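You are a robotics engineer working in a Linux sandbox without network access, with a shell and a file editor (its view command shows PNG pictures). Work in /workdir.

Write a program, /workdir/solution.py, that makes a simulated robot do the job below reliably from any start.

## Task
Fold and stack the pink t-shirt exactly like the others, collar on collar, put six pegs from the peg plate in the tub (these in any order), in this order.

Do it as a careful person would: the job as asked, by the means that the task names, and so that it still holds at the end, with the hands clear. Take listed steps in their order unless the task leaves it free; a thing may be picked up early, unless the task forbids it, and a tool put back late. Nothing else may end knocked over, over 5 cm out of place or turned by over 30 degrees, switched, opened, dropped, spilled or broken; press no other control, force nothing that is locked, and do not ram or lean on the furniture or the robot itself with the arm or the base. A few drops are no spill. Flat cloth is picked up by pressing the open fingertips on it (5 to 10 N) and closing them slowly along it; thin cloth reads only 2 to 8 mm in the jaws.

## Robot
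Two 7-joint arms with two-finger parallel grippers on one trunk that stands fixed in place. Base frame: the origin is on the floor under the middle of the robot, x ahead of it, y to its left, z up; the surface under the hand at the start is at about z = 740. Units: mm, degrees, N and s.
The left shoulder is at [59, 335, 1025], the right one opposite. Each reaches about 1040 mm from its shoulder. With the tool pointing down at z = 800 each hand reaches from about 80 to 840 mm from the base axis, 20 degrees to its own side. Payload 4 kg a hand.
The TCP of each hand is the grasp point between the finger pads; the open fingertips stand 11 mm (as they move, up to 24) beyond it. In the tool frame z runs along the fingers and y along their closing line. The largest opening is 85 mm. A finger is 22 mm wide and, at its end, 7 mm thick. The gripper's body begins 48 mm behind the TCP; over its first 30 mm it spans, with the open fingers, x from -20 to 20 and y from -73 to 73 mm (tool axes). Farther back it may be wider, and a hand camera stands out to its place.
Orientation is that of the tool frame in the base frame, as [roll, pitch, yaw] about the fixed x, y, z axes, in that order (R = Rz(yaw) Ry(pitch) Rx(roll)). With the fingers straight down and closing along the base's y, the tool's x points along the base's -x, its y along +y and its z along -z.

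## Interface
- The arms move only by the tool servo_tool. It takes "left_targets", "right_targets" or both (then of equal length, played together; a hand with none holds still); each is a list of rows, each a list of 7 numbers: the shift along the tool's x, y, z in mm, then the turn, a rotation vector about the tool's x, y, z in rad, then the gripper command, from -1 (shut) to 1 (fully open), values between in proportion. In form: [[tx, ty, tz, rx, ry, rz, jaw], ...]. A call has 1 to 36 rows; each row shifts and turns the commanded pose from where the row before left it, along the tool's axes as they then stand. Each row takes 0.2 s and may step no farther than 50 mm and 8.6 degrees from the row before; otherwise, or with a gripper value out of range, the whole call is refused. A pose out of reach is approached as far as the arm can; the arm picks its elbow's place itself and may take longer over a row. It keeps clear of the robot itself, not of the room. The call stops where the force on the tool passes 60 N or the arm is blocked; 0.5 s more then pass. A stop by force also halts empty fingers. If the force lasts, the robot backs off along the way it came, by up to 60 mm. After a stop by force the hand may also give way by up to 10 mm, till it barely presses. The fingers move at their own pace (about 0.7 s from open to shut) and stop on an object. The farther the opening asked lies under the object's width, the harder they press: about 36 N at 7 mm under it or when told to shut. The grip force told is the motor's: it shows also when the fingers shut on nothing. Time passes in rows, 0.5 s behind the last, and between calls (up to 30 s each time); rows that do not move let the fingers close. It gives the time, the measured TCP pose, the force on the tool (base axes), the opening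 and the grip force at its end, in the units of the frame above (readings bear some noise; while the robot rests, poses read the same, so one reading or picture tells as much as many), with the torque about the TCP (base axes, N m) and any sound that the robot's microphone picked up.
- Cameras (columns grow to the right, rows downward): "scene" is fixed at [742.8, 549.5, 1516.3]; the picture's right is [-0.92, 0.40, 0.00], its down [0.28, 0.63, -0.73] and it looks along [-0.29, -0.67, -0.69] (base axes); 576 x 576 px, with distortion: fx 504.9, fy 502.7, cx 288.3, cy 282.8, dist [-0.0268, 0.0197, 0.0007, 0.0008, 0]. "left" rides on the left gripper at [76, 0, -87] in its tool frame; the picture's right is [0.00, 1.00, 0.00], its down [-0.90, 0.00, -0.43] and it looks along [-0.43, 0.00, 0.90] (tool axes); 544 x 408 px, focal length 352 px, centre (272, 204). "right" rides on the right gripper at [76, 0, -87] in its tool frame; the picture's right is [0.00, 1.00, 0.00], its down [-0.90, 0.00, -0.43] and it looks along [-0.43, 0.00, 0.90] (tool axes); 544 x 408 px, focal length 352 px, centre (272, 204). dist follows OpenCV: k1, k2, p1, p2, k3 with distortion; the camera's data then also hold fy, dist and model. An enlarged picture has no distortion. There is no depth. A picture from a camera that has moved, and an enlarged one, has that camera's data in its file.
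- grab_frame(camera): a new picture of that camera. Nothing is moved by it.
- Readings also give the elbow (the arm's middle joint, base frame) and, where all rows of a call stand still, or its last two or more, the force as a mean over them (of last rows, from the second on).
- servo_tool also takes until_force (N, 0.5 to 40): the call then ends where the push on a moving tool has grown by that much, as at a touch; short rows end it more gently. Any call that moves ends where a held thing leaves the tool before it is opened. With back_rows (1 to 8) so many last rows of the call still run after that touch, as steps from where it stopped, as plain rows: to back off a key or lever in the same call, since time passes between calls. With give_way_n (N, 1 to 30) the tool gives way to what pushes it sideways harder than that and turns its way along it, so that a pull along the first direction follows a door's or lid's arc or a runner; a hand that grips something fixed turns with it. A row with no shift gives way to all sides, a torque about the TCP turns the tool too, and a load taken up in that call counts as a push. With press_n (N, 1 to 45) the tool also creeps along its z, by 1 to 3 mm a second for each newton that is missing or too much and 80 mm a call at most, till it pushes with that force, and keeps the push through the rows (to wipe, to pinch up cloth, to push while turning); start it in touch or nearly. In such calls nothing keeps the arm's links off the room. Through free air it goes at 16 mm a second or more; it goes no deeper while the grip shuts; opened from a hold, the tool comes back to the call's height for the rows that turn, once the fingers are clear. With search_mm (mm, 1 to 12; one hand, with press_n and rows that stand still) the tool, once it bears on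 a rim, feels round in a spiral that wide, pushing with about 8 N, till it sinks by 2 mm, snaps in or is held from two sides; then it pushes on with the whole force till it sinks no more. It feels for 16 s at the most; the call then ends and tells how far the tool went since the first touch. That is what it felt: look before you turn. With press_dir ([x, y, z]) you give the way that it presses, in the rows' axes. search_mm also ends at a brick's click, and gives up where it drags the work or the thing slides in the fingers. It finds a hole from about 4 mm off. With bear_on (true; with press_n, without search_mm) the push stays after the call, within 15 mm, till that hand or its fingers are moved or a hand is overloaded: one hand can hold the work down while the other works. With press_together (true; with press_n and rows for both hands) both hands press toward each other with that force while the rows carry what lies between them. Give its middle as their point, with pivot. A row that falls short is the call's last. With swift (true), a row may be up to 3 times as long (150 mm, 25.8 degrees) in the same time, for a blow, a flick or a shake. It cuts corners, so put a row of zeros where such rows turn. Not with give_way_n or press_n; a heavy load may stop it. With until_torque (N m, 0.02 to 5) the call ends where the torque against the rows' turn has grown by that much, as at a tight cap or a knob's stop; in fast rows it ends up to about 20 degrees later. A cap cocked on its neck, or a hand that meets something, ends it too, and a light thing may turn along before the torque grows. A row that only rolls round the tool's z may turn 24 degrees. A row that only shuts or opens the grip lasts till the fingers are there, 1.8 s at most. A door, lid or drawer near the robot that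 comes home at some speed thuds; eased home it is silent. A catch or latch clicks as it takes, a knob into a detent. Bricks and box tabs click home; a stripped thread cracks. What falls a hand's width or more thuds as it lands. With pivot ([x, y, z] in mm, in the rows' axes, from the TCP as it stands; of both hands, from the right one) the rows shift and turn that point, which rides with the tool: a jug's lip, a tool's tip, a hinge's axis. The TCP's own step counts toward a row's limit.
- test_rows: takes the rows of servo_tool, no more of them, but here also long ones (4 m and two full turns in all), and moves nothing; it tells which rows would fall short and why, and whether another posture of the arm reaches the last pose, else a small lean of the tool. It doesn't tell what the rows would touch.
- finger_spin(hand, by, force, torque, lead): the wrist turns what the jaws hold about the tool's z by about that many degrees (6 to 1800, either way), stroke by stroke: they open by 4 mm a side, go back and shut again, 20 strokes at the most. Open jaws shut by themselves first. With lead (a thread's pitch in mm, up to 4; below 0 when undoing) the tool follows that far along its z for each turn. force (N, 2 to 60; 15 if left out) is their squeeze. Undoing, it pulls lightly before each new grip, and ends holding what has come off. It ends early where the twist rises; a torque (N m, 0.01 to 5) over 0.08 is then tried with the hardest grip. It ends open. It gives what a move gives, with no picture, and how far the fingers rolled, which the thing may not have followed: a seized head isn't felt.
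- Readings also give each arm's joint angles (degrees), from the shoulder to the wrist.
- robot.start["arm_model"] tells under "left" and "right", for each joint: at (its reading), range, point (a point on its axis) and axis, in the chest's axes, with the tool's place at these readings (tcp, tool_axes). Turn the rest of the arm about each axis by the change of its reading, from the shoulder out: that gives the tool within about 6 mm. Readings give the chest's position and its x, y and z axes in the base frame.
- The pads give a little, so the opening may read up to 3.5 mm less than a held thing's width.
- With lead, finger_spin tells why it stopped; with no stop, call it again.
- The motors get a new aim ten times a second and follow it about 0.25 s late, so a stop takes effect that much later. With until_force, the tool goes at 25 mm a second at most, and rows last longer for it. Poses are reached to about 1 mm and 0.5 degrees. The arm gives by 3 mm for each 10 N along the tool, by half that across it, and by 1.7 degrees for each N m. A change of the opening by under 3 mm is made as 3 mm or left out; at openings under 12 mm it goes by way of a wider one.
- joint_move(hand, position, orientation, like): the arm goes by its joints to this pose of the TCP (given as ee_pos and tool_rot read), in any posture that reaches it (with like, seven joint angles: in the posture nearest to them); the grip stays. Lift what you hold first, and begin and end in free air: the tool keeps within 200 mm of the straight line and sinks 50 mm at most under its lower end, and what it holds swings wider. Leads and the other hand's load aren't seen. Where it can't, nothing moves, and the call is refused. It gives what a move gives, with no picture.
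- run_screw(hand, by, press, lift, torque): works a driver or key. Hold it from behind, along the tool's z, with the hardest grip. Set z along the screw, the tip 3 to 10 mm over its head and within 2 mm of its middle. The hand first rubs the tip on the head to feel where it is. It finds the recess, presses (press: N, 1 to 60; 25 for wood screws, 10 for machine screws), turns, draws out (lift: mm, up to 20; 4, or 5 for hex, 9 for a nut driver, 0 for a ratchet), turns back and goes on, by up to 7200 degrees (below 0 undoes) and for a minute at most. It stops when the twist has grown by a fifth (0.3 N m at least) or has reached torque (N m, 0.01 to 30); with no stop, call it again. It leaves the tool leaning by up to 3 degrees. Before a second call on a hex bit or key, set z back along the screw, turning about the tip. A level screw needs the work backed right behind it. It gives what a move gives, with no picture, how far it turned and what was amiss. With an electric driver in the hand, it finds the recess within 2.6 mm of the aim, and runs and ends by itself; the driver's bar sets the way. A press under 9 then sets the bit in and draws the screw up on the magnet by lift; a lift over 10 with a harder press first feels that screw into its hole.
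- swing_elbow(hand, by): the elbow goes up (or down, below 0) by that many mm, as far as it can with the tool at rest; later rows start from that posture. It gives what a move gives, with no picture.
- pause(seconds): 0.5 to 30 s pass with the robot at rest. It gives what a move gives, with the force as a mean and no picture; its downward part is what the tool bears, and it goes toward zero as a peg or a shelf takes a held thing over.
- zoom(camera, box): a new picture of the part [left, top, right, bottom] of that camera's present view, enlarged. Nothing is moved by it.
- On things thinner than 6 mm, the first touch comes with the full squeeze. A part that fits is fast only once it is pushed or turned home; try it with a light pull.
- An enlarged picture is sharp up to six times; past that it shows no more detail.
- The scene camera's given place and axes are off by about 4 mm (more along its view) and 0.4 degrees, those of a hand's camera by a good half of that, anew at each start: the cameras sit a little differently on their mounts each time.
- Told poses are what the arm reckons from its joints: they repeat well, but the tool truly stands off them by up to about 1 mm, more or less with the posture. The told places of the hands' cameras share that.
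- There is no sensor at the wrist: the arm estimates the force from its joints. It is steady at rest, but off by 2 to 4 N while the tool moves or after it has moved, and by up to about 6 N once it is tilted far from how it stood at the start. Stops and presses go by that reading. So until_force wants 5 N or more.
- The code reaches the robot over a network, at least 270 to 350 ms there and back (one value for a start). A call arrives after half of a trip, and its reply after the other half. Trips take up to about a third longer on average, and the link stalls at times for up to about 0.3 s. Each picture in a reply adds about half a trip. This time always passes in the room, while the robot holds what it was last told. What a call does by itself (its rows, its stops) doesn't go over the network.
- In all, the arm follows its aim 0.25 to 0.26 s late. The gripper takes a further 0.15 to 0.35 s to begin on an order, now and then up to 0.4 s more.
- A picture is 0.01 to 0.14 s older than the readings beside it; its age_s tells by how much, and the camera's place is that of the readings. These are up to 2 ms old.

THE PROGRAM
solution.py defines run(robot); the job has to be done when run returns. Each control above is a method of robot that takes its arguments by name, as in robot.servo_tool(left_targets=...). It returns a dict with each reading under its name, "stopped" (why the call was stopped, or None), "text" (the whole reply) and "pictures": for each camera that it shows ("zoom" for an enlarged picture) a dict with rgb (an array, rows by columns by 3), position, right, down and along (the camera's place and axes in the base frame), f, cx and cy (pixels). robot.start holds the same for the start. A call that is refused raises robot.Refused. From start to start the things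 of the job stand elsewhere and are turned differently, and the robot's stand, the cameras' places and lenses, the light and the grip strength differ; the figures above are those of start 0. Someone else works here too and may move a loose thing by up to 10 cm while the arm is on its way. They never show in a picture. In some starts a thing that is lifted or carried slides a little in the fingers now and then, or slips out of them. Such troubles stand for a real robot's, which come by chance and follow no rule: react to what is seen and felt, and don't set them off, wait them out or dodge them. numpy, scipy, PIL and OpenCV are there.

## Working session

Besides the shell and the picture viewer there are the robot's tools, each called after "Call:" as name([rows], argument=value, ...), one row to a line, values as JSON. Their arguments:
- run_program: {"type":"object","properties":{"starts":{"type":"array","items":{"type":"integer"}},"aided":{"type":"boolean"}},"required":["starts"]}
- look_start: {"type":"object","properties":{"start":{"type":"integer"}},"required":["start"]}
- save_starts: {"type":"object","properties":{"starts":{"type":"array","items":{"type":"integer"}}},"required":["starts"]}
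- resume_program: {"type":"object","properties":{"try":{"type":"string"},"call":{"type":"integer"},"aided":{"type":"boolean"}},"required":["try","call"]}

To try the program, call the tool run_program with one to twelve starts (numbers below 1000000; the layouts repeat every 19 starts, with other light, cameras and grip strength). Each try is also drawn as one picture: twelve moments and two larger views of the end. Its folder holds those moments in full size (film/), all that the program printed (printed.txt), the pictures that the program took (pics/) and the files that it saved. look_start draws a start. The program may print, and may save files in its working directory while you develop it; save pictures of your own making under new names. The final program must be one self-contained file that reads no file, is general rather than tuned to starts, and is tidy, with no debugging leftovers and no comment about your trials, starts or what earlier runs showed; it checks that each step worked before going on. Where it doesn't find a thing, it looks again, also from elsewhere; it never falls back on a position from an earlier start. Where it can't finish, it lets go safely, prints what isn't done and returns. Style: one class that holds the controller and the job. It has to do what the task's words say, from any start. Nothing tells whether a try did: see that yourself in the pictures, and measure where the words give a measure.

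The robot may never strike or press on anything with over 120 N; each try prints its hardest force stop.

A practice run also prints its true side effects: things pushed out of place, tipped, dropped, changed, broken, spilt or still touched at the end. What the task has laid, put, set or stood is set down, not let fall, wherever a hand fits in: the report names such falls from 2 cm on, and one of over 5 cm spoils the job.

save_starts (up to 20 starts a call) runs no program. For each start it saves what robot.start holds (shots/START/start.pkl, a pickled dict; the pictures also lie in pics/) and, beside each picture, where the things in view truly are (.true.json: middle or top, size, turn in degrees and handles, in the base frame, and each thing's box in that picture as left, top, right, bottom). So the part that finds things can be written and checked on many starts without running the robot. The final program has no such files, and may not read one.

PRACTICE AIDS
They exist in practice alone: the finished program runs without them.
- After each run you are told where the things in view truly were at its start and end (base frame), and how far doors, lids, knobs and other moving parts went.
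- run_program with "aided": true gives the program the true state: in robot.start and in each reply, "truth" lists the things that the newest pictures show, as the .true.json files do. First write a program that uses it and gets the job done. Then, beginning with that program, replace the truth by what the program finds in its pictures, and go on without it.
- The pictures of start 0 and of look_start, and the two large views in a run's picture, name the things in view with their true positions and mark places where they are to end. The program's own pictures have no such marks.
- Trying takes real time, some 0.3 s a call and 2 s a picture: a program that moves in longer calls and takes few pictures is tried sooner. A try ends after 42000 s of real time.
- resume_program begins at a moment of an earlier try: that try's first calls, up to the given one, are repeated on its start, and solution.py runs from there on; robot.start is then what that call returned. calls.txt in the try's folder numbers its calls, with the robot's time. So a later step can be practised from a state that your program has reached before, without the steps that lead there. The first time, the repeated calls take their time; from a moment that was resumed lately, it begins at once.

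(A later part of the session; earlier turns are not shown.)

View /workdir/tmp/m0.png

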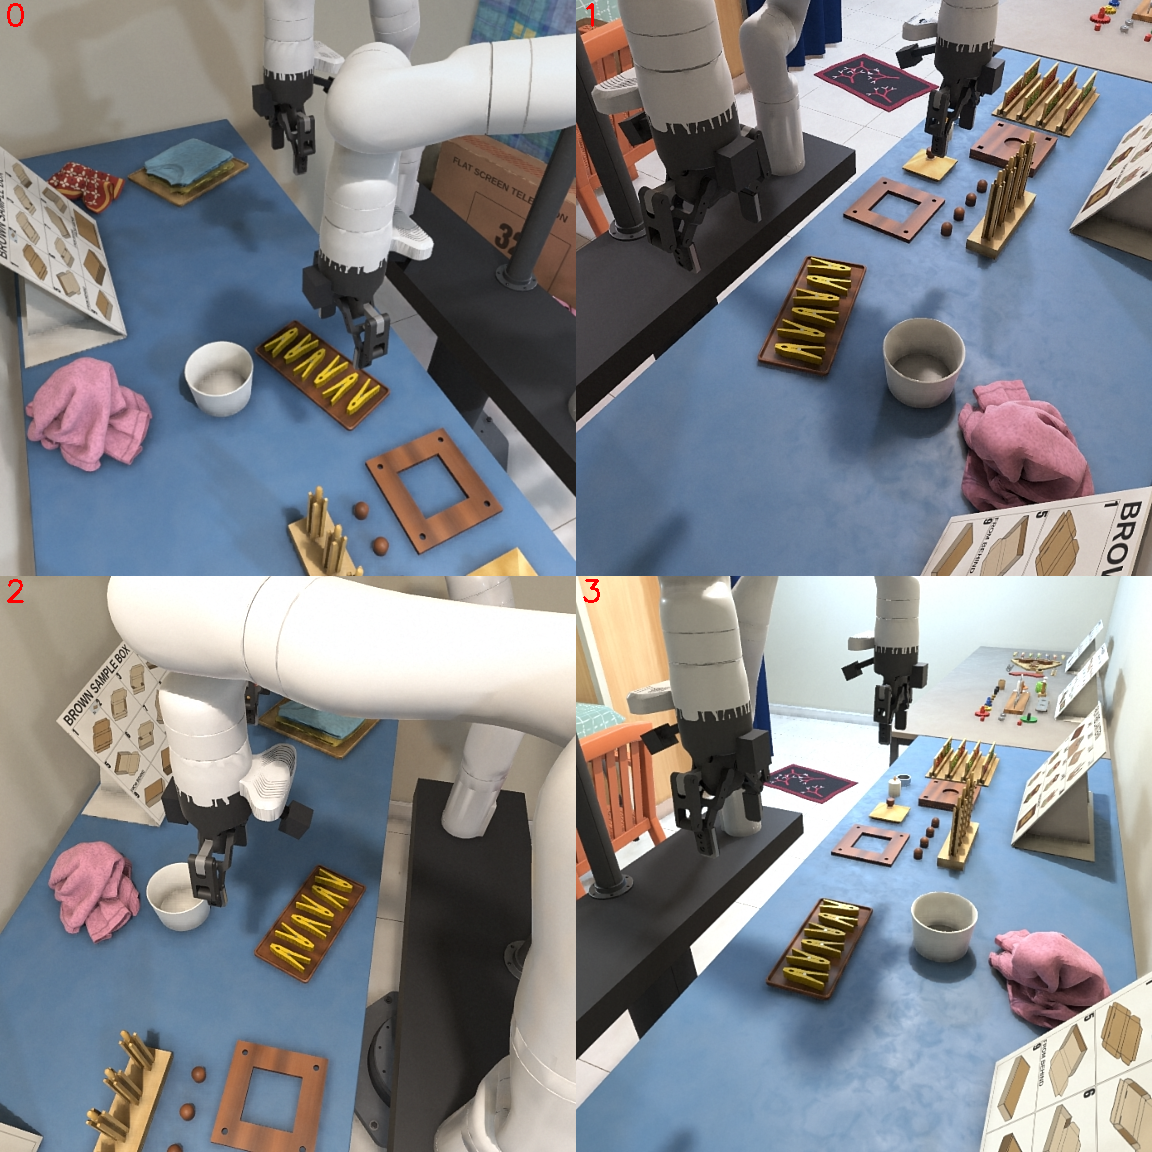

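View /workdir/tmp/m1.png

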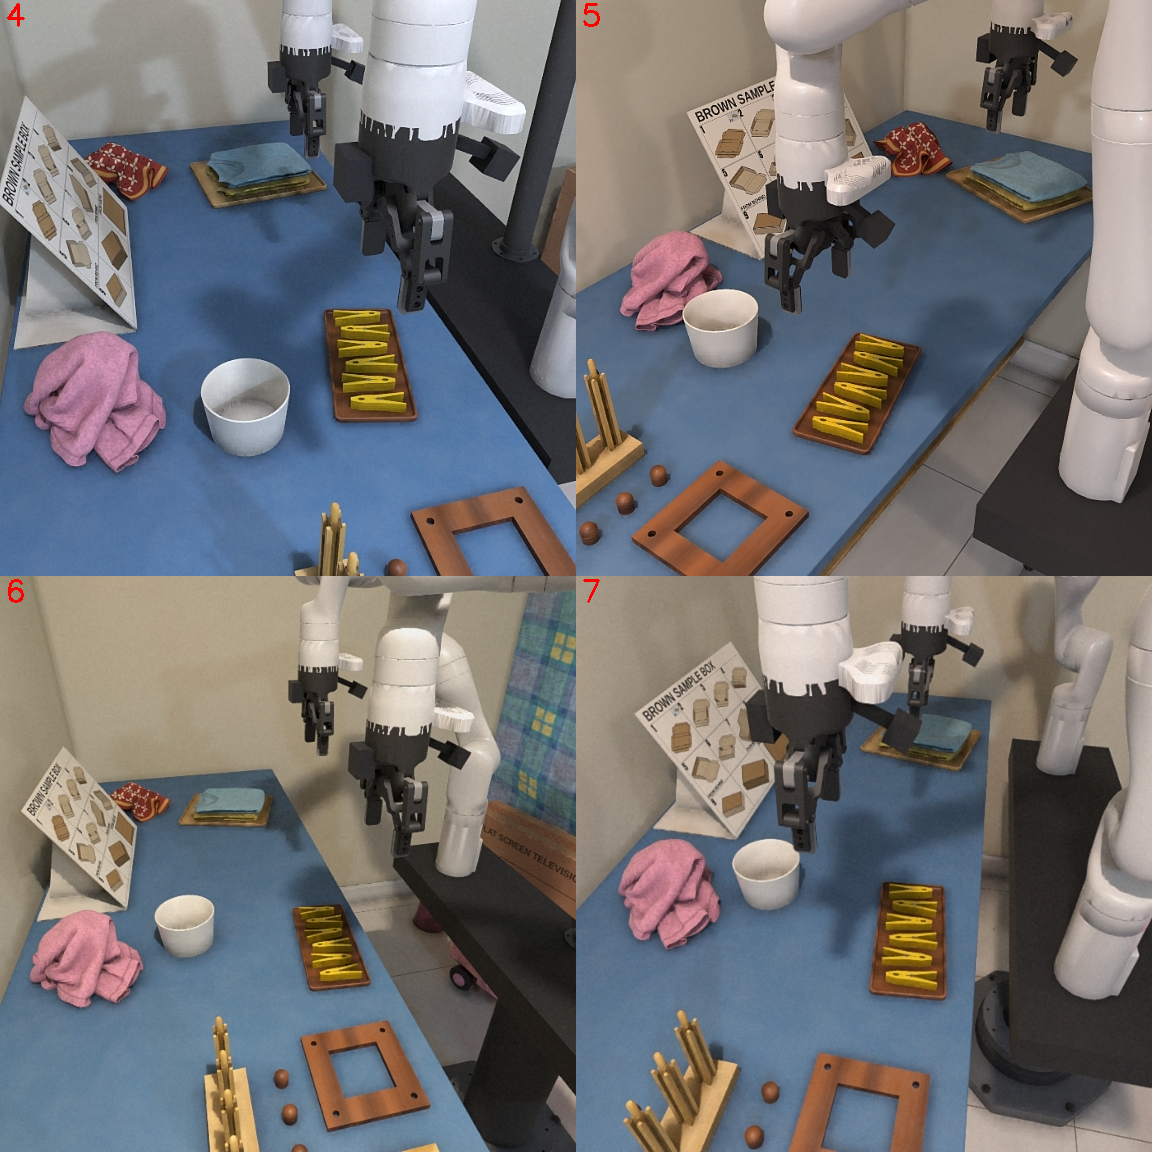

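View /workdir/tmp/m2.png

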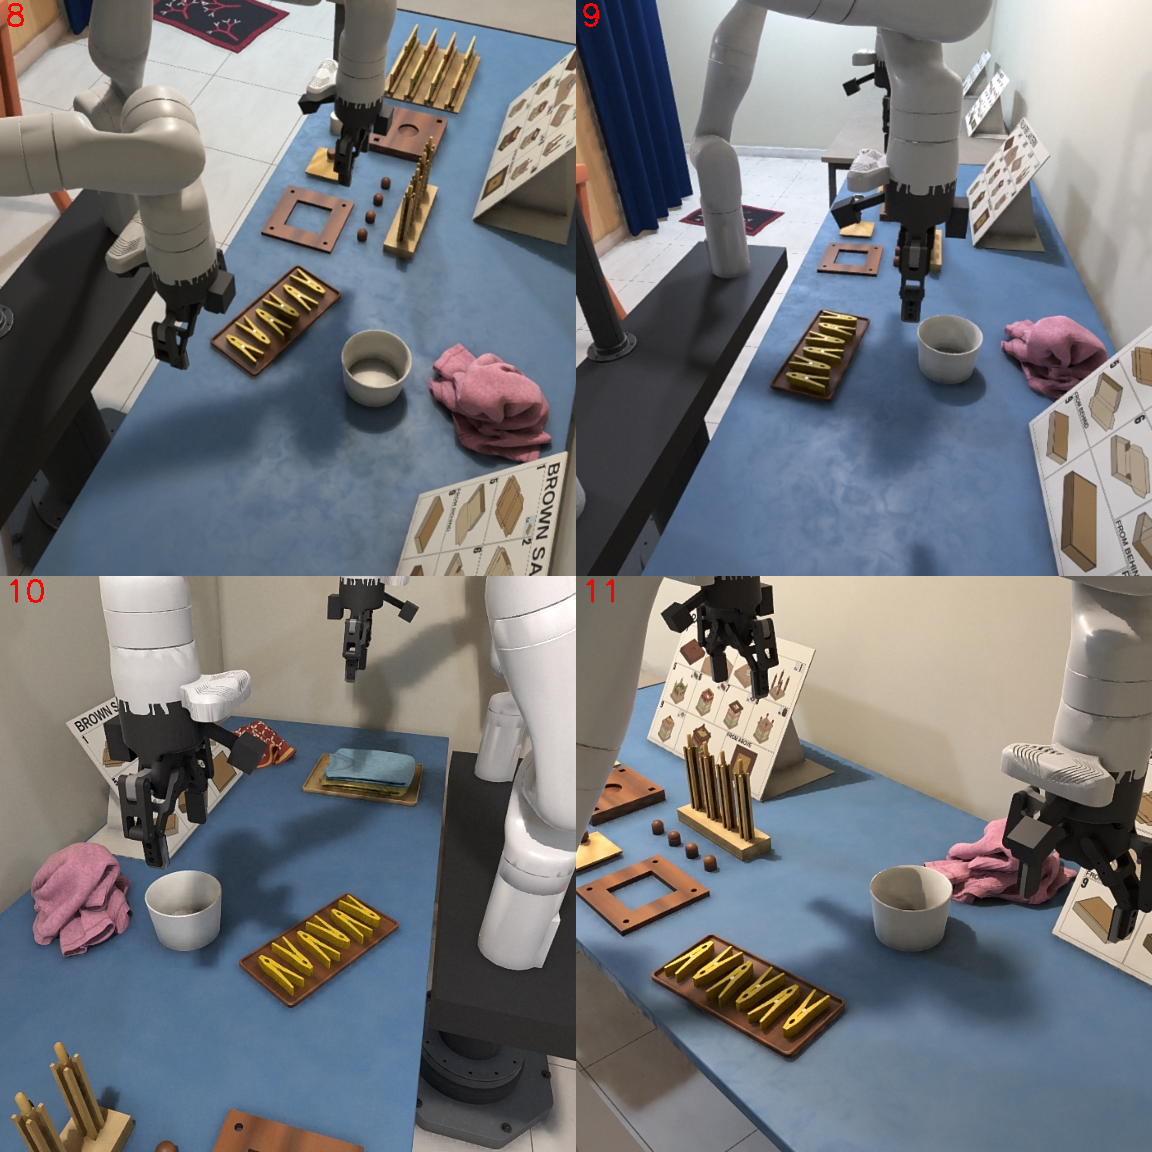

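View /workdir/tmp/m3.png

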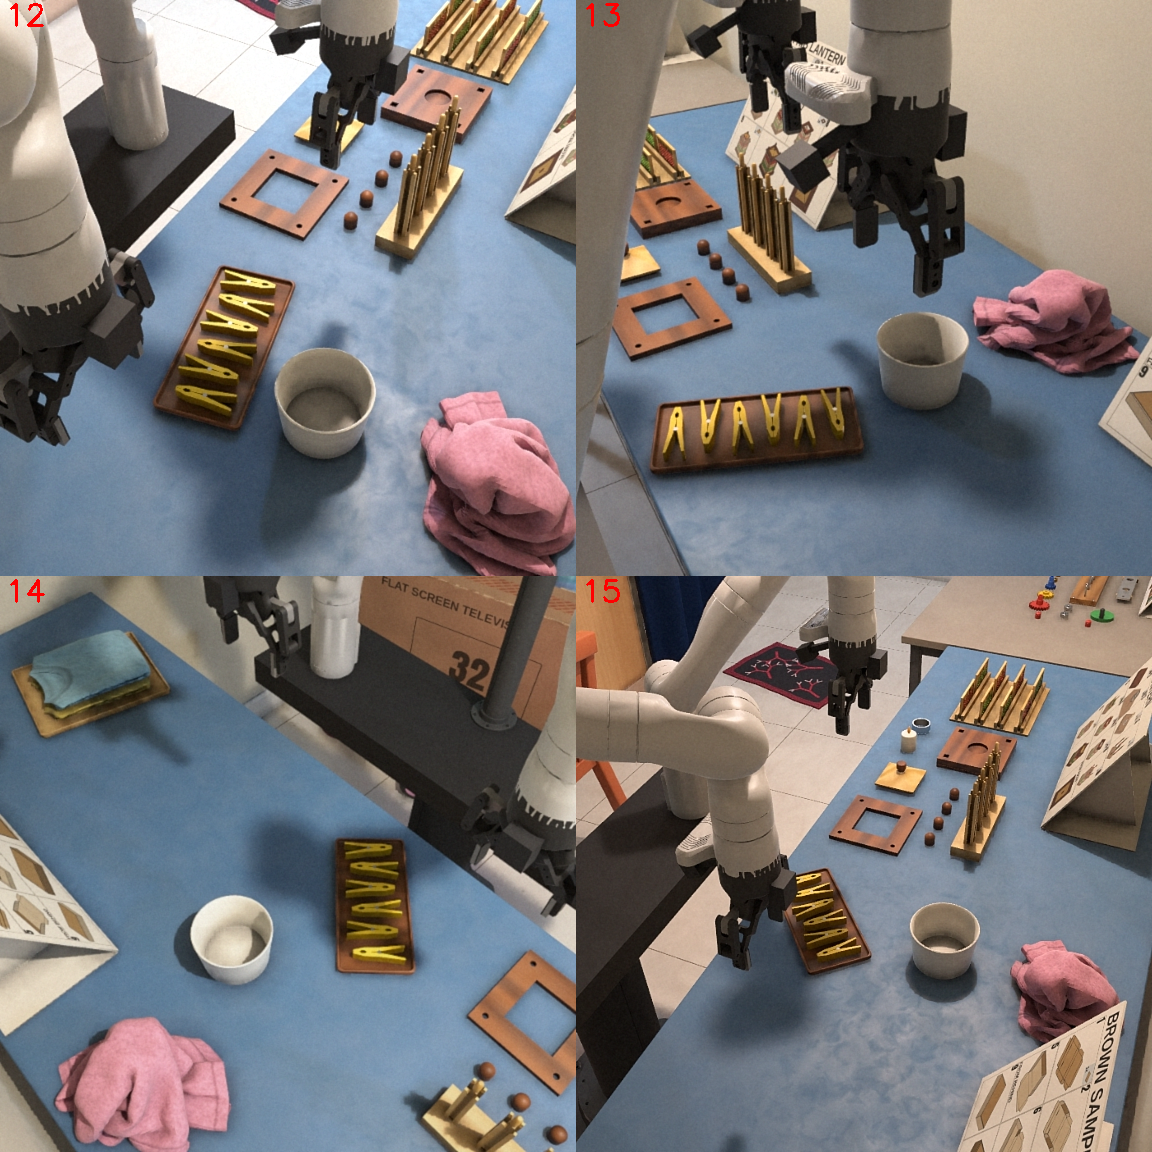

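View /workdir/tmp/m4.png

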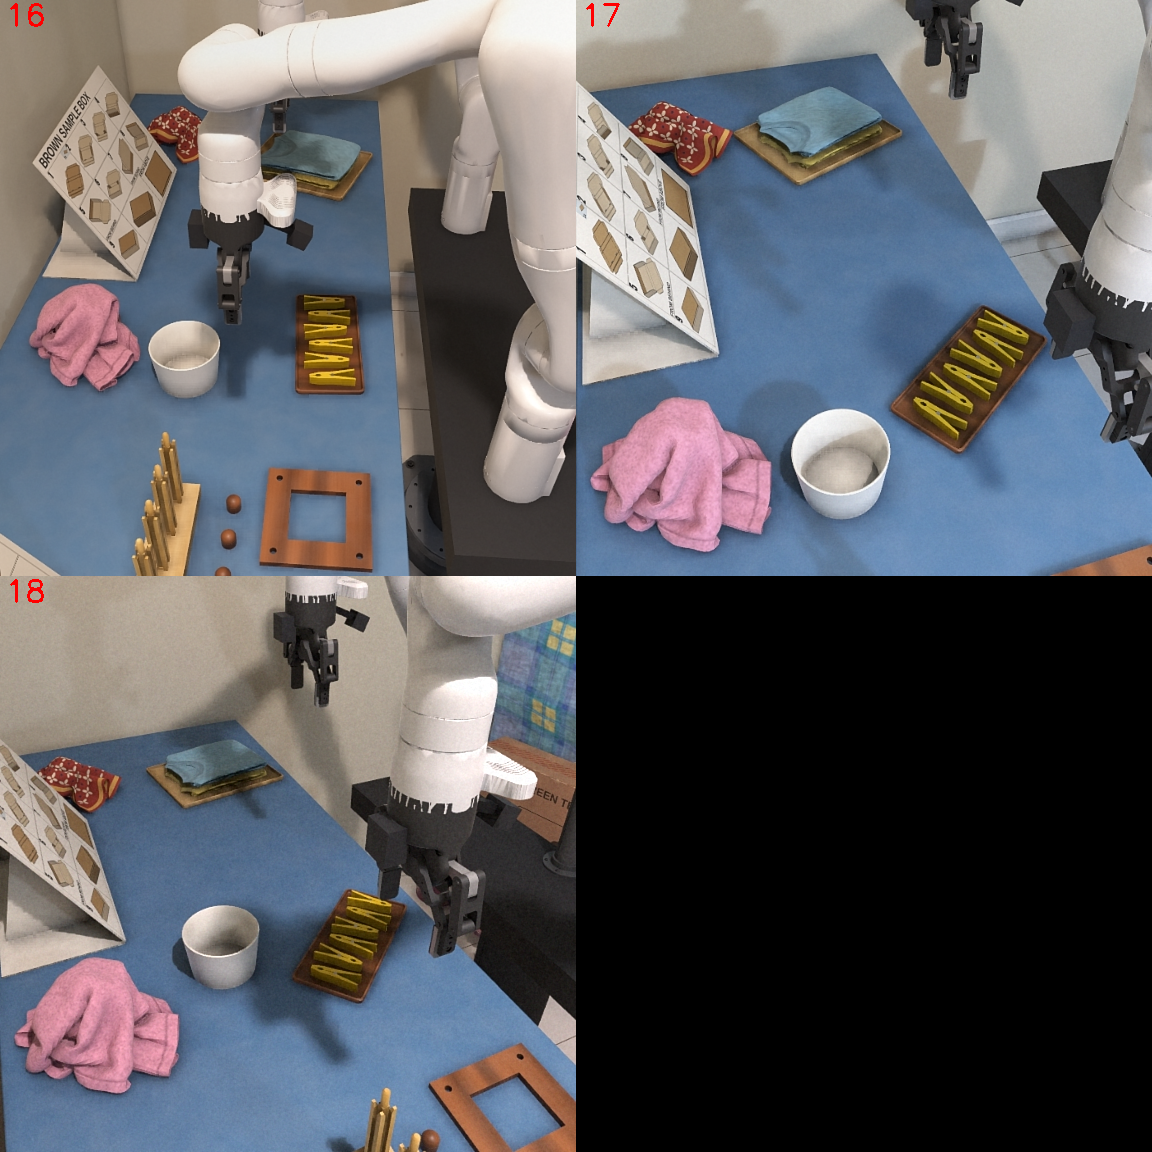

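```bash
cd /workdir; python3 -c "
import json
for s in range(19):
    T={}
    for c in ['scene','left','right']:
        for t in json.load(open(f'shots/{s}/pics/000_{c}.true.json'))['things']:
            T[(t['name'],str(t.get('centre')))]=t
    print('==',s)
    for k,t in T.items():
        if k[0] in ('peg','grooved post','corner knob'): continue
        if 'shirt' in k[0]: print('  ',{a:b for a,b in t.items() if a not in('box','corners')})
        elif k[0] in ('tub','peg plate','top frame') : 
            if 'centre' in t: print('  ',k[0],t['centre'],t['yaw'],end='')
        else: print('  ',k[0],t.get('centre'),t.get('size'),t.get('yaw'),end='')
    print()
"
```

```text
== 0
   {'name': 'pink t-shirt', 'centre': [868.0, -22.0, 772.0], 'top_z': 851.0, 'own_corners': [[947.0, -19.0, 741.0], [875.0, -26.0, 741.0], [820.0, 77.0, 741.0], [922.0, -100.0, 741.0]], 'lies_open': 0.2, 'neck': [784.0, 2.0, 745.0]}
   peg plate [460.0, 52.0, 745.0] -159.0   top frame [400.0, 320.0, 745.0] -90.0   tub [640.0, 22.0, 778.0] -6.0
== 1
   {'name': 'pink t-shirt', 'centre': [765.0, -65.0, 772.0], 'top_z': 851.0, 'own_corners': [[844.0, -64.0, 741.0], [771.0, -69.0, 741.0], [719.0, 36.0, 741.0], [817.0, -144.0, 741.0]], 'lies_open': 0.21, 'neck': [682.0, -39.0, 745.0]}
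   top frame [350.0, 320.0, 745.0] -90.0   tub [590.0, -16.0, 778.0] -11.0
== 2
   {'name': 'pink t-shirt', 'centre': [784.0, 12.0, 772.0], 'top_z': 851.0, 'own_corners': [[863.0, 19.0, 741.0], [791.0, 9.0, 741.0], [732.0, 109.0, 741.0], [842.0, -63.0, 741.0]], 'lies_open': 0.21, 'neck': [700.0, 32.0, 745.0]}
   tub [597.0, 16.0, 778.0] 7.0   top frame [350.0, 320.0, 745.0] -90.0   peg plate [346.0, -10.0, 745.0] -20.0
== 3
   {'name': 'pink t-shirt', 'centre': [829.0, 50.0, 772.0], 'top_z': 851.0, 'own_corners': [[908.0, 52.0, 741.0], [835.0, 46.0, 741.0], [782.0, 150.0, 741.0], [881.0, -29.0, 741.0]], 'lies_open': 0.2, 'neck': [746.0, 75.0, 745.0]}
   top frame [400.0, 370.0, 745.0] -90.0   tub [640.0, 90.0, 778.0] 3.0   peg plate [443.0, 6.0, 745.0] -177.0
== 4
   {'name': 'pink t-shirt', 'centre': [737.0, 227.0, 772.0], 'top_z': 851.0, 'own_corners': [[816.0, 216.0, 741.0], [743.0, 222.0, 741.0], [708.0, 333.0, 741.0], [776.0, 140.0, 741.0]], 'lies_open': 0.21, 'neck': [659.0, 265.0, 745.0]}
   peg plate [335.0, 228.0, 745.0] -13.0   tub [537.0, 312.0, 778.0] -1.0   top frame [300.0, 570.0, 745.0] -90.0
== 5
   {'name': 'pink t-shirt', 'centre': [833.0, 338.0, 772.0], 'top_z': 851.0, 'own_corners': [[913.0, 337.0, 741.0], [840.0, 334.0, 741.0], [791.0, 440.0, 741.0], [883.0, 257.0, 741.0]], 'lies_open': 0.2, 'neck': [751.0, 367.0, 745.0]}
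   peg plate [405.0, 367.0, 745.0] -166.0   top frame [400.0, 670.0, 745.0] -90.0   tub [643.0, 406.0, 778.0] -13.0
== 6
   {'name': 'pink t-shirt', 'centre': [934.0, -155.0, 772.0], 'top_z': 851.0, 'own_corners': [[1012.0, -140.0, 741.0], [941.0, -158.0, 741.0], [872.0, -64.0, 741.0], [999.0, -224.0, 741.0]], 'lies_open': 0.21, 'neck': [848.0, -144.0, 745.0]}
   top frame [500.0, 170.0, 745.0] -90.0   peg plate [465.0, -118.0, 745.0] 175.0
== 7
   {'name': 'pink t-shirt', 'centre': [768.0, 307.0, 772.0], 'top_z': 851.0, 'own_corners': [[847.0, 314.0, 741.0], [775.0, 303.0, 741.0], [715.0, 403.0, 741.0], [826.0, 232.0, 741.0]], 'lies_open': 0.21, 'neck': [684.0, 326.0, 745.0]}
   top frame [350.0, 620.0, 745.0] -90.0   peg plate [335.0, 307.0, 745.0] 6.0   tub [601.0, 249.0, 778.0] -1.0
== 8
   {'name': 'pink t-shirt', 'centre': [839.0, 165.0, 772.0], 'top_z': 851.0, 'own_corners': [[915.0, 188.0, 741.0], [847.0, 163.0, 741.0], [768.0, 250.0, 741.0], [911.0, 103.0, 741.0]], 'lies_open': 0.2, 'neck': [752.0, 168.0, 745.0]}
   top frame [400.0, 470.0, 745.0] -90.0   peg plate [437.0, 208.0, 745.0] -20.0
== 9
   {'name': 'pink t-shirt', 'centre': [794.0, 76.0, 772.0], 'top_z': 851.0, 'own_corners': [[873.0, 68.0, 741.0], [800.0, 71.0, 741.0], [759.0, 180.0, 741.0], [837.0, -9.0, 741.0]], 'lies_open': 0.21, 'neck': [714.0, 110.0, 745.0]}
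   tub [591.0, 47.0, 778.0] 4.0   top frame [350.0, 420.0, 745.0] -90.0   leaflet [819.0, -290.0, 873.0] [420.0, 193.0, 265.0] -90.0
== 10
   {'name': 'pink t-shirt', 'centre': [749.0, 424.0, 772.0], 'top_z': 851.0, 'own_corners': [[828.0, 427.0, 741.0], [756.0, 420.0, 741.0], [701.0, 523.0, 741.0], [803.0, 346.0, 741.0]], 'lies_open': 0.21, 'neck': [665.0, 447.0, 745.0]}
   tub [552.0, 426.0, 778.0] 1.0   peg plate [337.0, 403.0, 745.0] 149.0   top frame [300.0, 770.0, 745.0] -90.0   {'name': 'folded blue t-shirt', 'centre': [364.0, -213.0, 775.0], 'size': [189.0, 229.0, 21.0], 'yaw': -89.0, 'tilt': 0, 'foot_top_z': [765.0, 786.0]}

== 11
   {'name': 'pink t-shirt', 'centre': [843.0, -287.0, 772.0], 'top_z': 851.0, 'own_corners': [[919.0, -264.0, 741.0], [851.0, -289.0, 741.0], [772.0, -202.0, 741.0], [914.0, -349.0, 741.0]], 'lies_open': 0.2, 'neck': [756.0, -284.0, 745.0]}
   top frame [400.0, 70.0, 745.0] -90.0   {'name': 'folded blue t-shirt', 'centre': [468.0, -902.0, 775.0], 'size': [189.0, 229.0, 21.0], 'yaw': -66.0, 'tilt': 0, 'foot_top_z': [765.0, 786.0]}

== 12
   {'name': 'pink t-shirt', 'centre': [801.0, 7.0, 772.0], 'top_z': 851.0, 'own_corners': [[880.0, 4.0, 741.0], [807.0, 3.0, 741.0], [762.0, 111.0, 741.0], [848.0, -75.0, 741.0]], 'lies_open': 0.21, 'neck': [720.0, 39.0, 745.0]}
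   peg plate [430.0, 33.0, 745.0] -167.0   tub [593.0, -9.0, 778.0] 0.0   top frame [350.0, 320.0, 745.0] -90.0
== 13
   {'name': 'pink t-shirt', 'centre': [807.0, -11.0, 772.0], 'top_z': 851.0, 'own_corners': [[887.0, -12.0, 741.0], [814.0, -15.0, 741.0], [765.0, 91.0, 741.0], [857.0, -91.0, 741.0]], 'lies_open': 0.21, 'neck': [725.0, 17.0, 745.0]}
   top frame [350.0, 320.0, 745.0] -90.0   tub [585.0, 1.0, 778.0] -5.0
== 14
   {'name': 'pink t-shirt', 'centre': [864.0, 110.0, 772.0], 'top_z': 851.0, 'own_corners': [[943.0, 112.0, 741.0], [870.0, 106.0, 741.0], [818.0, 210.0, 741.0], [916.0, 31.0, 741.0]], 'lies_open': 0.2, 'neck': [781.0, 135.0, 745.0]}
   top frame [400.0, 420.0, 745.0] -90.0   peg plate [432.0, 126.0, 745.0] -45.0
== 15
   {'name': 'pink t-shirt', 'centre': [903.0, 109.0, 772.0], 'top_z': 851.0, 'own_corners': [[981.0, 100.0, 741.0], [909.0, 104.0, 741.0], [870.0, 214.0, 741.0], [944.0, 24.0, 741.0]], 'lies_open': 0.21, 'neck': [823.0, 144.0, 745.0]}
   top frame [450.0, 420.0, 745.0] -90.0   peg plate [456.0, 128.0, 745.0] 43.0   tub [690.0, 129.0, 778.0] -9.0
== 16
   {'name': 'pink t-shirt', 'centre': [774.0, 98.0, 772.0], 'top_z': 851.0, 'own_corners': [[852.0, 108.0, 741.0], [781.0, 95.0, 741.0], [717.0, 194.0, 741.0], [834.0, 26.0, 741.0]], 'lies_open': 0.2, 'neck': [688.0, 115.0, 745.0]}
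   tub [579.0, 161.0, 778.0] -21.0   top frame [350.0, 420.0, 745.0] -90.0
== 17
   {'name': 'pink t-shirt', 'centre': [892.0, 7.0, 772.0], 'top_z': 851.0, 'own_corners': [[967.0, 33.0, 741.0], [899.0, 5.0, 741.0], [816.0, 87.0, 741.0], [966.0, -52.0, 741.0]], 'lies_open': 0.21, 'neck': [805.0, 5.0, 745.0]}
   top frame [450.0, 320.0, 745.0] -90.0   tub [703.0, 63.0, 778.0] -1.0
== 18
   {'name': 'pink t-shirt', 'centre': [844.0, 43.0, 772.0], 'top_z': 851.0, 'own_corners': [[921.0, 62.0, 741.0], [851.0, 40.0, 741.0], [777.0, 130.0, 741.0], [912.0, -23.0, 741.0]], 'lies_open': 0.21, 'neck': [757.0, 49.0, 745.0]}
   top frame [400.0, 370.0, 745.0] -90.0   peg plate [430.0, 20.0, 745.0] 131.0   tub [643.0, -17.0, 778.0] 8.0
```

```bash
cd /workdir; cat > devlib.py <<'EOF'
import numpy as np, cv2, time, pickle, os
from scipy.spatial.transform import Rotation as Rot, Slerp
DOWN = np.diag([-1.0, 1.0, -1.0])
def Rz(a): return Rot.from_euler('z', a, degrees=True).as_matrix()
def Ry(a): return Rot.from_euler('y', a, degrees=True).as_matrix()
def Rx(a): return Rot.from_euler('x', a, degrees=True).as_matrix()
def ori(yaw=0, pitch=0, roll=0):
    "pitch>0: fingers lean toward the camera side (camera looks more straight down)"
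    return Rz(yaw) @ Ry(pitch) @ Rx(roll) @ DOWN
class Dev:
    def __init__(s, robot):
        s.r = robot; s.last = robot.start; s.t0 = time.time(); s.n = 0
        s.jaw = {h: robot.start[h+'_opening']/42.5-1 if robot.start[h+'_opening']>15 else -1 for h in ('left','right')}
        s.jaw = {h: float(np.clip(v,-1,1)) for h,v in s.jaw.items()}
    def pose(s, h):
        return np.array(s.last[h+'_ee_pos'], float), Rot.from_euler('xyz', s.last[h+'_tool_rot'], degrees=True).as_matrix()
    def log(s, tag=''):
        l = s.last
        print(f"[{time.time()-s.t0:6.0f}s t={l['time_s']}] {tag}", *(f"| {h[0]} {l[h+'_ee_pos']} {l[h+'_tool_rot']} F{l[h+'_contact_force']} o{l[h+'_opening']}" for h in ('left','right')), l['stopped'] or '', flush=True)
    def rows(s, h, poses):
        p, R = s.pose(h); out = []
        for q, Q, j in poses:
            out.append([*(R.T @ (q-p)), *Rot.from_matrix(R.T @ Q).as_rotvec(), j]); p, R = q, Q
        return [[float(v) for v in r] for r in out]
    def play(s, paths, tag='', **kw):
        n = len(next(iter(paths.values())))
        for k in range(0, n, 36):
            s.last = s.r.servo_tool(**{h+'_targets': s.rows(h, P[k:k+36]) for h, P in paths.items()}, **kw)
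            for h, P in paths.items(): s.jaw[h] = P[k:k+36][-1][2]
            s.log(tag)
            if s.last['stopped']: break
        return s.last
    def go(s, step=45, turn=8, tag='', hold=0, **goals):
        "goals: hand=[(pos,R|None,jaw|None),...]"
        kw = {k: goals.pop(k) for k in list(goals) if k not in ('left','right')}
        goals = {h: (g if isinstance(g, list) else [g]) for h, g in goals.items()}
        cur = {h: (*s.pose(h), s.jaw[h]) for h in goals}; paths = {h: [] for h in goals}
        for i in range(len(next(iter(goals.values())))):
            nx = {}
            for h in goals:
                g = tuple(goals[h][i]) + (None, None)
                nx[h] = (cur[h][0] if g[0] is None else np.array(g[0], float), cur[h][1] if g[1] is None else g[1], cur[h][2] if g[2] is None else g[2])
            n = max(1, *(int(np.ceil(max(np.linalg.norm(nx[h][0]-cur[h][0])/step, np.degrees(Rot.from_matrix(cur[h][1].T@nx[h][1]).magnitude())/turn))) for h in goals))
            for h in goals:
                rv = Rot.from_matrix(cur[h][1].T@nx[h][1]).as_rotvec()
                for k in range(1, n+1):
                    paths[h].append((cur[h][0]+(nx[h][0]-cur[h][0])*k/n, cur[h][1]@Rot.from_rotvec(rv*k/n).as_matrix(), nx[h][2]))
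            cur = nx
        for h in goals: paths[h] += [paths[h][-1]]*hold
        return s.play(paths, tag, **kw)
    def pic(s, cam, name=None, box=None):
        r = s.r.zoom(camera=cam, box=box) if box else s.r.grab_frame(camera=cam)
        p = r['pictures']['zoom' if box else cam]
        if name:
            pickle.dump({'pic': p, 'truth': r.get('truth')}, open(name+'.pkl', 'wb')); cv2.imwrite(name+'.png', p['rgb'][:, :, ::-1])
        return p
EOF
cat > solution.py <<'EOF'
import sys, os
print(os.getcwd(), os.listdir('.'), sys.path)
sys.path.insert(0,'/workdir')
from devlib import *
def run(robot):
    d=Dev(robot)
    r=d.go(right=([520,-300,1250],ori(0,25),-1),left=([500,200,1200],ori(0,15),-1))
    print(r['text']); print(r.keys(), r['pictures'].keys())
    d.pic('right','a'); d.log()
    d.pic('left','b')
    d.go(right=([500,-620,1100],ori(0,25),-1),left=([750,0,1050],ori(0,15),-1))
    d.pic('right','c'); d.pic('left','d')
    p=d.pic('right','e',[136,102,408,306]); print({k:v for k,v in p.items() if k!='rgb'},p['rgb'].shape); d.log()
    d.pic('left','f',[136,102,408,306])
    d.pic('scene','g')
    r=robot.test_rows(right_targets=[[0,0,100,0,0,0,1],[-800,0,0,0,0,0,1]]); print(r)
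EOF
```

```text
(no output)
```

Call:
run_program(starts=[0], aided=true)

```text
start 0: the program ran to its end; ended at 11 s after 10 calls; force stops 0; side effects: none; picture: runs/002_start0/film.png
truly, at the start (base frame, mm): pink t-shirt middle [868.0, -22.0, 772.0], its own corners (two of the hem, then the upper outer ends) [[947.0, -19.0, 741.0], [875.0, -26.0, 741.0], [820.0, 77.0, 741.0], [922.0, -100.0, 741.0]], the middle of its top edge [784.0, 2.0, 745.0], 20% lying open; peg middle [449.0, 68.0, 752.0], turned -159.0 degrees; tub top [640.0, 22.0, 744.0], turned -6.0 degrees; peg middle [443.0, 107.0, 752.0], turned 18.0 degrees; peg middle [497.0, -36.0, 752.0], turned 21.0 degrees; peg middle [476.0, -3.0, 752.0], turned -161.0 degrees; peg middle [470.0, 36.0, 752.0], turned 25.0 degrees; peg middle [422.0, 139.0, 752.0], turned -156.0 degrees; grooved post middle [600.0, 315.0, 829.0], turned -90.0 degrees; grooved post middle [600.0, 365.0, 829.0], turned -90.0 degrees; corner knob middle [520.0, 310.0, 752.0], turned -90.0 degrees; grooved post middle [600.0, 415.0, 829.0], turned -90.0 degrees; peg plate middle [460.0, 52.0, 745.0], turned -159.0 degrees; corner knob middle [520.0, 365.0, 752.0], turned -90.0 degrees; top frame middle [400.0, 320.0, 745.0], turned -90.0 degrees; tub middle [640.0, 22.0, 778.0], turned -6.0 degrees
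truly, at the end (base frame, mm): pink t-shirt middle [868.0, -22.0, 772.0], its own corners (two of the hem, then the upper outer ends) [[947.0, -19.0, 741.0], [875.0, -26.0, 741.0], [820.0, 77.0, 741.0], [922.0, -100.0, 741.0]], the middle of its top edge [784.0, 2.0, 745.0], 20% lying open; peg middle [449.0, 68.0, 752.0], turned -159.0 degrees; tub top [640.0, 22.0, 744.0], turned -6.0 degrees; peg middle [443.0, 107.0, 752.0], turned 18.0 degrees; peg middle [497.0, -36.0, 752.0], turned 21.0 degrees; peg middle [476.0, -3.0, 752.0], turned -161.0 degrees; peg middle [470.0, 36.0, 752.0], turned 25.0 degrees; peg middle [422.0, 139.0, 752.0], turned -156.0 degrees; grooved post middle [600.0, 315.0, 829.0], turned -90.0 degrees; grooved post middle [600.0, 365.0, 829.0], turned -90.0 degrees; tub middle [640.0, 22.0, 778.0], turned -6.0 degrees; grooved post middle [600.0, 415.0, 829.0], turned -90.0 degrees; peg plate middle [460.0, 52.0, 745.0], turned -159.0 degrees; corner knob middle [520.0, 310.0, 752.0], turned -90.0 degrees; corner knob middle [520.0, 365.0, 752.0], turned -90.0 degrees; top frame middle [400.0, 320.0, 745.0], turned -90.0 degrees
2: joint 6, 7 at its end (1 is at the shoulder); short by 611.0 mm and 0.0 degrees; no clear posture reaches the last pose from here)', 'truth': [{'name': 'pink t-shirt', 'centre': [868.0, -22.0, 772.0], 'corners': [[769.0, 23.0, 742.0], [938.0, -123.0, 744.0], [968.0, -74.0, 744.0], [822.0, 96.0, 748.0]], 'top_z': 851.0, 'own_corners': [[947.0, -19.0, 741.0], [875.0, -26.0, 741.0], [820.0, 77.0, 741.0], [922.0, -100.0, 741.0]], 'lies_open': 0.2, 'neck': [784.0, 2.0, 745.0]}, {'name': 'peg', 'centre': [449.0, 68.0, 752.0], 'size': [76.0, 24.0, 16.0], 'yaw': -159.0, 'tilt': 0, 'foot_top_z': [744.0, 760.0]}, {'name':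 'tub', 'top': [640.0, 22.0, 744.0], 'size': [68.0, 68.0], 'yaw': -6.0}, {'name': 'peg', 'centre': [443.0, 107.0, 752.0], 'size': [76.0, 24.0, 16.0], 'yaw': 18.0, 'tilt': 0, 'foot_top_z': [744.0, 760.0]}, {'name': 'peg', 'centre': [497.0, -36.0, 752.0], 'size': [76.0, 24.0, 16.0], 'yaw': 21.0, 'tilt': 0, 'foot_top_z': [744.0, 760.0]}, {'name': 'peg', 'centre': [476.0, -3.0, 752.0], 'size': [76.0, 24.0, 16.0], 'yaw': -161.0, 'tilt': 0, 'foot_top_z': [744.0, 760.0]}, {'name': 'peg', 'centre': [470.0, 36.0, 752.0], 'size': [76.0, 24.0, 16.0], 'yaw': 25.0, 'tilt': 0, 'foot_top_z': [744.0, 760.0]}, {'name': 'peg', 'centre': [422.0, 139.0, 752.0], 'size': [76.0, 24.0, 16.0], 'yaw': -156.0, 'tilt': 0, 'foot_top_z': [744.0, 760.0]}, {'name': 'grooved post', 'centre': [600.0, 315.0, 829.0], 'size': [18.0, 18.0, 160.0], 'yaw': -90.0, 'tilt': 0, 'foot_top_z': [749.0, 909.0]}, {'name': 'grooved post', 'centre': [600.0, 365.0, 829.0], 'size': [18.0, 18.0, 160.0], 'yaw': -90.0, 'tilt': 0, 'foot_top_z': [749.0, 909.0]}, {'name': 'tub', 'centre': [640.0, 22.0, 778.0], 'size': [116.0, 113.0, 75.0], 'yaw': -6.0, 'tilt': 0, 'foot_top_z': [740.0, 815.0]}, {'name': 'grooved post', 'centre': [600.0, 415.0, 829.0], 'size': [18.0, 18.0, 160.0], 'yaw': -90.0, 'tilt': 0, 'foot_top_z': [749.0, 909.0]}, {'name': 'peg plate', 'centre': [460.0, 52.0, 745.0], 'size': [115.0, 245.0, 10.0], 'yaw': -159.0, 'tilt': 0, 'foot_top_z': [740.0, 750.0]}, {'name': 'corner knob', 'centre': [520.0, 310.0, 752.0], 'size': [21.0, 21.0, 25.0], 'yaw': -90.0, 'tilt': 0, 'foot_top_z': [740.0, 765.0]}, {'name': 'corner knob', 'centre': [520.0, 365.0, 752.0], 'size': [21.0, 21.0, 25.0], 'yaw': -90.0, 'tilt': 0, 'foot_top_z': [740.0, 765.0]}, {'name': 'top frame', 'centre': [400.0, 320.0, 745.0], 'size': [150.0, 150.0, 10.0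], 'yaw': -90.0, 'tilt': 0, 'foot_top_z': [740.0, 750.0]}], 'pictures': {}}
```

```bash
cd /workdir; ls -R runs; cut -c1-600 runs/002_start0/printed.txt; cat runs/002_start0/calls.txt | cut -c1-200; ls
```

```text
runs:
002_start0

runs/002_start0:
a.pkl
a.png
b.pkl
b.png
c.pkl
c.png
calls.txt
d.pkl
d.png
e.pkl
e.png
f.pkl
f.png
film
film.png
g.pkl
g.png
pics
printed.txt
solution.py

runs/002_start0/film:
00_0s.png
01_0s.png
02_7s.png
03_7s.png
04_7s.png
05_7s.png
06_10s.png
07_10s.png
08_10s.png
09_10s.png
10_11s.png
11_11s.png

runs/002_start0/pics:
000_left.json
000_left.png
000_right.json
000_right.png
000_scene.json
000_scene.png
002_right.json
002_right.png
003_left.json
003_left.png
006_right.json
006_right.png
007_left.json
007_left.png
008_zoom.json
008_zoom.png
009_zoom.json
009_zoom.png
010_scene.json
010_scene.png
[     4s t=2.1]  | l [502.6, 198.1, 1140.2] [-179.9, -10.1, -180.0] F[0.0, -1.5, 1.3] o0.0 | r [480.2, -225.7, 1174.7] [179.9, -13.0, 180.0] F[-0.3, -1.3, -1.5] o0.0 
time_s: 2.1
left_ee_pos: [502.6, 198.1, 1140.2]
left_tool_rot: [-179.9, -10.1, -180.0]
left_contact_force: [0.0, -1.5, 1.3]
left_torque: [0.24, -0.12, 0.02]
left_opening: 0.0
left_grasp_force: 19.6
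left_joint angles: [-6.1, 35.9, -50.9, 50.2, 22.1, 112.0, 146.6]
left_elbow: [300.2, 364.1, 1369.0]
right_ee_pos: [480.2, -225.7, 1174.7]
right_tool_rot: [179.9, -13.0, 180.0]
right_contact_force: [-0.3, -1.3, -1.5]
right_torque: [0.19, -0.16, -0.02]
right_opening: 0.0
right_grasp_force: 26.5
right_joint angles: [3.0, 29.2, -19.8, 46.9, 5.3, 117.4, 160.5]
right_elbow: [263.1, -325.0, 1392.8]
right hand out of reach, approached as far as the arm can: row 4 (row 4: joint 6 at its end (1 is at the shoulder); short by 34.0 mm and 4.0 degrees)
left joints allow a turn about the tool's z of: [40.0, -350.0]
right joints allow a turn about the tool's z of: [340.0, -10.0]
chest position: [-0.1, 0.1, 1024.7]
chest axes: [[1.0, 0.0, 0.0], [0.0, 1.0, 0.0], [0.0, 0.0, 1.0]]
dict_keys(['stopped', 'text', 'time_s', 'left_ee_pos', 'left_tool_rot', 'left_contact_force', 'left_torque', 'left_opening', 'left_grasp_force', 'left_joint angles', 'left_elbow', 'right_ee_pos', 'right_tool_rot', 'right_contact_force', 'right_torque', 'right_opening', 'right_grasp_force', 'right_joint angles', 'right_elbow', 'right hand out of reach, approached as far as the arm can', "left joints allow a turn about the tool's z of", "right joints allow a turn about the tool's z of", 'chest position', 'chest axes', 'truth', 'pictures']) dict_keys([])
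[     5s t=2.1]  | l [502.6, 198.1, 1140.2] [-179.9, -10.1, -180.0] F[0.0, -1.5, 1.3] o0.0 | r [480.2, -225.7, 1174.7] [179.9, -13.0, 180.0] F[-0.3, -1.3, -1.5] o0.0 
[    16s t=7.3]  | l [566.6, 146.8, 1118.8] [-179.6, -10.6, -179.7] F[-1.2, -0.3, 0.6] o0.0 | r [486.9, -356.9, 1149.5] [179.9, -16.6, 180.0] F[0.2, 0.3, -0.3] o0.0 
{'position': array([ 440.2, -358. , 1254.4]), 'right': array([-9.0e-04,  1.0e+00,  3.7e-03]), 'down': array([9.882e-01, 3.000e-04, 1.533e-01]), 'along': array([ 0.1533,  0.0039, -0.9882]), 'f': 704.3, 'cx': 272.0, 'cy': 204.0, 'age_s': 0.041} (408, 544, 3)
[    20s t=7.3]  | l [566.6, 146.8, 1118.8] [-179.6, -10.6, -179.7] F[-1.2, -0.3, 0.6] o0.0 | r [486.9, -356.9, 1149.5] [179.9, -16.6, 180.0] F[0.2, 0.3, -0.3] o0.0 
{'stopped': None, 'text': 'right hand would fall short: row 2 (row 2: joint 6, 7 at its end (1 is at the shoulder); short by 611.0 mm and 0.0 degrees; no clear posture reaches the last pose from here)', 'right hand would fall short': 'row 2 (row 2: joint 6, 7 at its end (1 is at the shoulder); short by 611.0 mm and 0.0 degrees; no clear posture reaches the last pose from here)', 'truth': [{'name': 'pink t-shirt', 'centre': [868.0, -22.0, 772.0], 'corners': [[769.0, 23.0, 742.0], [938.0, -123.0, 744.0], [968.0, -74.0, 744.0], [822.0, 96.0, 748.0]], 'top_z': 851.0, 'own_corners': [[947.0, -19.0,
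1 2.1 s servo_tool
2 2.5 s grab_frame
3 3.0 s grab_frame
4 7.3 s servo_tool
5 7.7 s grab_frame
6 8.2 s grab_frame
7 8.8 s zoom
8 9.3 s zoom
9 9.8 s grab_frame
10 10.4 s test_rows
__pycache__
devlib.py
pics
runs
shots
solution.py
start0
tmp
```

View /workdir/runs/002_start0/film.png

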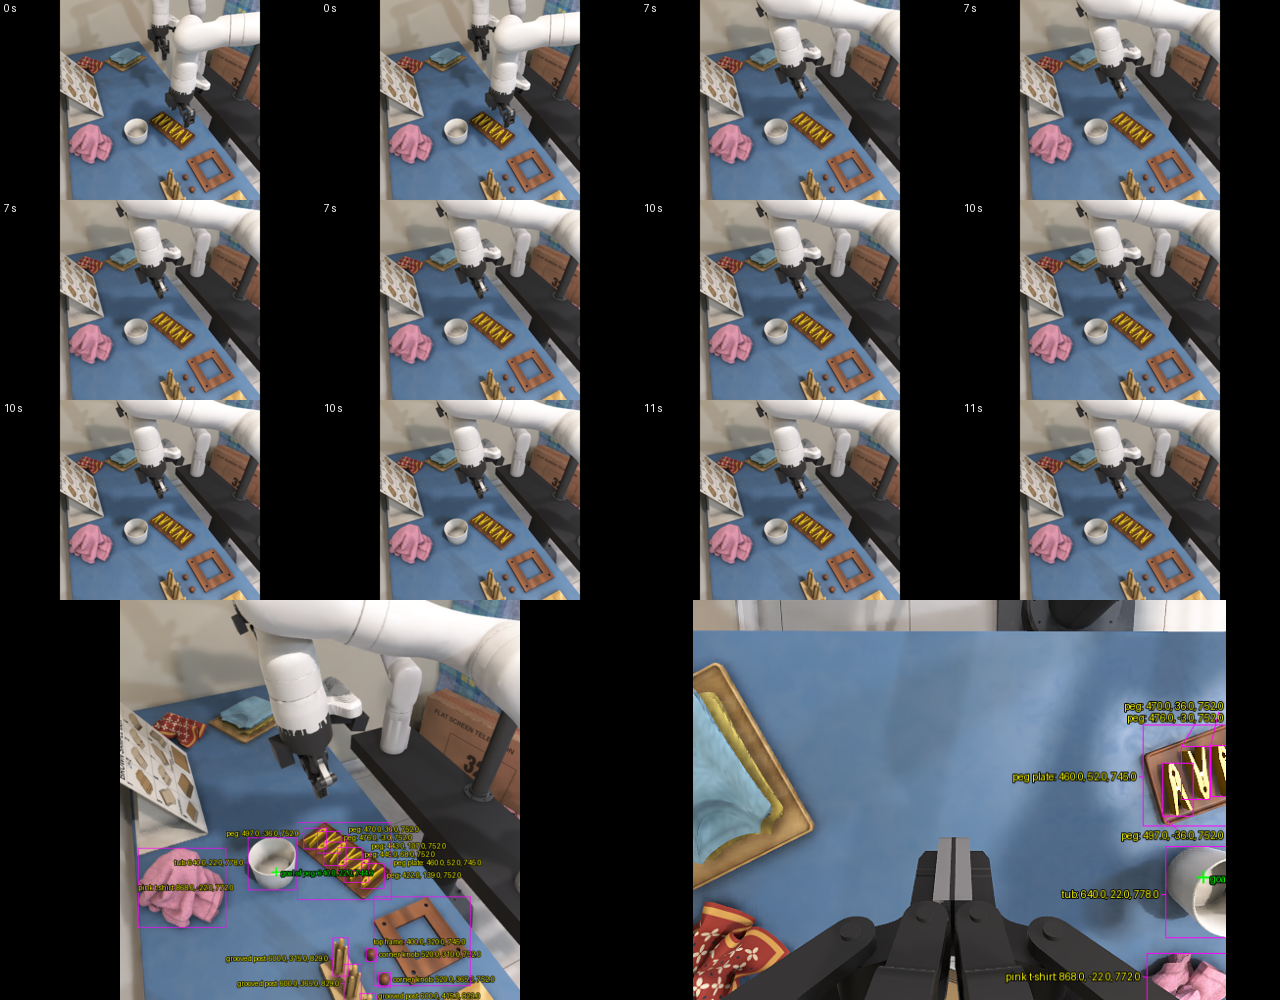

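```bash
cd /workdir; cat > vis.py <<'EOF'
import numpy as np, cv2, pickle, json
def project(p, X):
    X=np.asarray(X,float); d=X-np.array(p['position'])
    z=d@np.array(p['along']); z=np.where(z>1,z,np.nan); x=d@np.array(p['right'])/z; y=d@np.array(p['down'])/z
    if 'dist' in p:
        k1,k2,p1,p2,k3=p['dist']; r2=x*x+y*y; g=1+k1*r2+k2*r2**2+k3*r2**3
        bad=r2>1.5
        x,y=x*g+2*p1*x*y+p2*(r2+2*x*x), y*g+p1*(r2+2*y*y)+2*p2*x*y
        x=np.where(bad,np.nan,x)
    return np.stack([p['f']*x+p['cx'],p.get('fy',p['f'])*y+p['cy']],-1)
def ortho(p,x0,x1,y0,y1,res=2,z=740):
    "image up=+x, left=+y"
    xs=np.arange(x1,x0,-res); ys=np.arange(y1,y0,-res)
    X=np.stack([*np.meshgrid(xs,ys,indexing='ij'),np.full((len(xs),len(ys)),z)],-1)
    uv=np.nan_to_num(project(p,X),nan=-99).astype(np.float32)-0.5
    return cv2.remap(p['rgb'],uv[...,0],uv[...,1],cv2.INTER_LINEAR)[:,:,::-1].copy()
def grid(im,x0,x1,y0,y1,res,st=100):
    for x in range(int(np.ceil(x0/st))*st,int(x1),st):
        v=int((x1-x)/res); cv2.line(im,(0,v),(8,v),(0,255,255),1); cv2.putText(im,str(x),(10,v+4),0,.35,(0,255,255),1)
        for y in range(int(np.ceil(y0/st))*st,int(y1),st):
            u=int((y1-y)/res); cv2.circle(im,(u,v),1,(0,255,255),-1)
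    for y in range(int(np.ceil(y0/st))*st,int(y1),st):
        u=int((y1-y)/res); cv2.putText(im,str(y),(u-12,10),0,.35,(0,255,255),1)
    return im
def loadpic(base):
    p=json.load(open(base+'.json')); p['rgb']=cv2.imread(base+'.png')[:,:,::-1].copy(); return p
EOF
python3 -c "
from vis import *
ims=[]
for s in [0,4,6,10,14,17]:
    d=pickle.load(open(f'shots/{s}/start.pkl','rb'))
    B=(150,1100,-1100,500)
    im=grid(ortho(d['pictures']['scene'],*B,2.5),*B,2.5); cv2.putText(im,str(s),(50,45),0,1,(0,0,255),2); ims.append(im)
cv2.imwrite('tmp/o.png',np.vstack([np.hstack(ims[k:k+2]) for k in (0,2,4)]))
"
```

```text
(no output)
```

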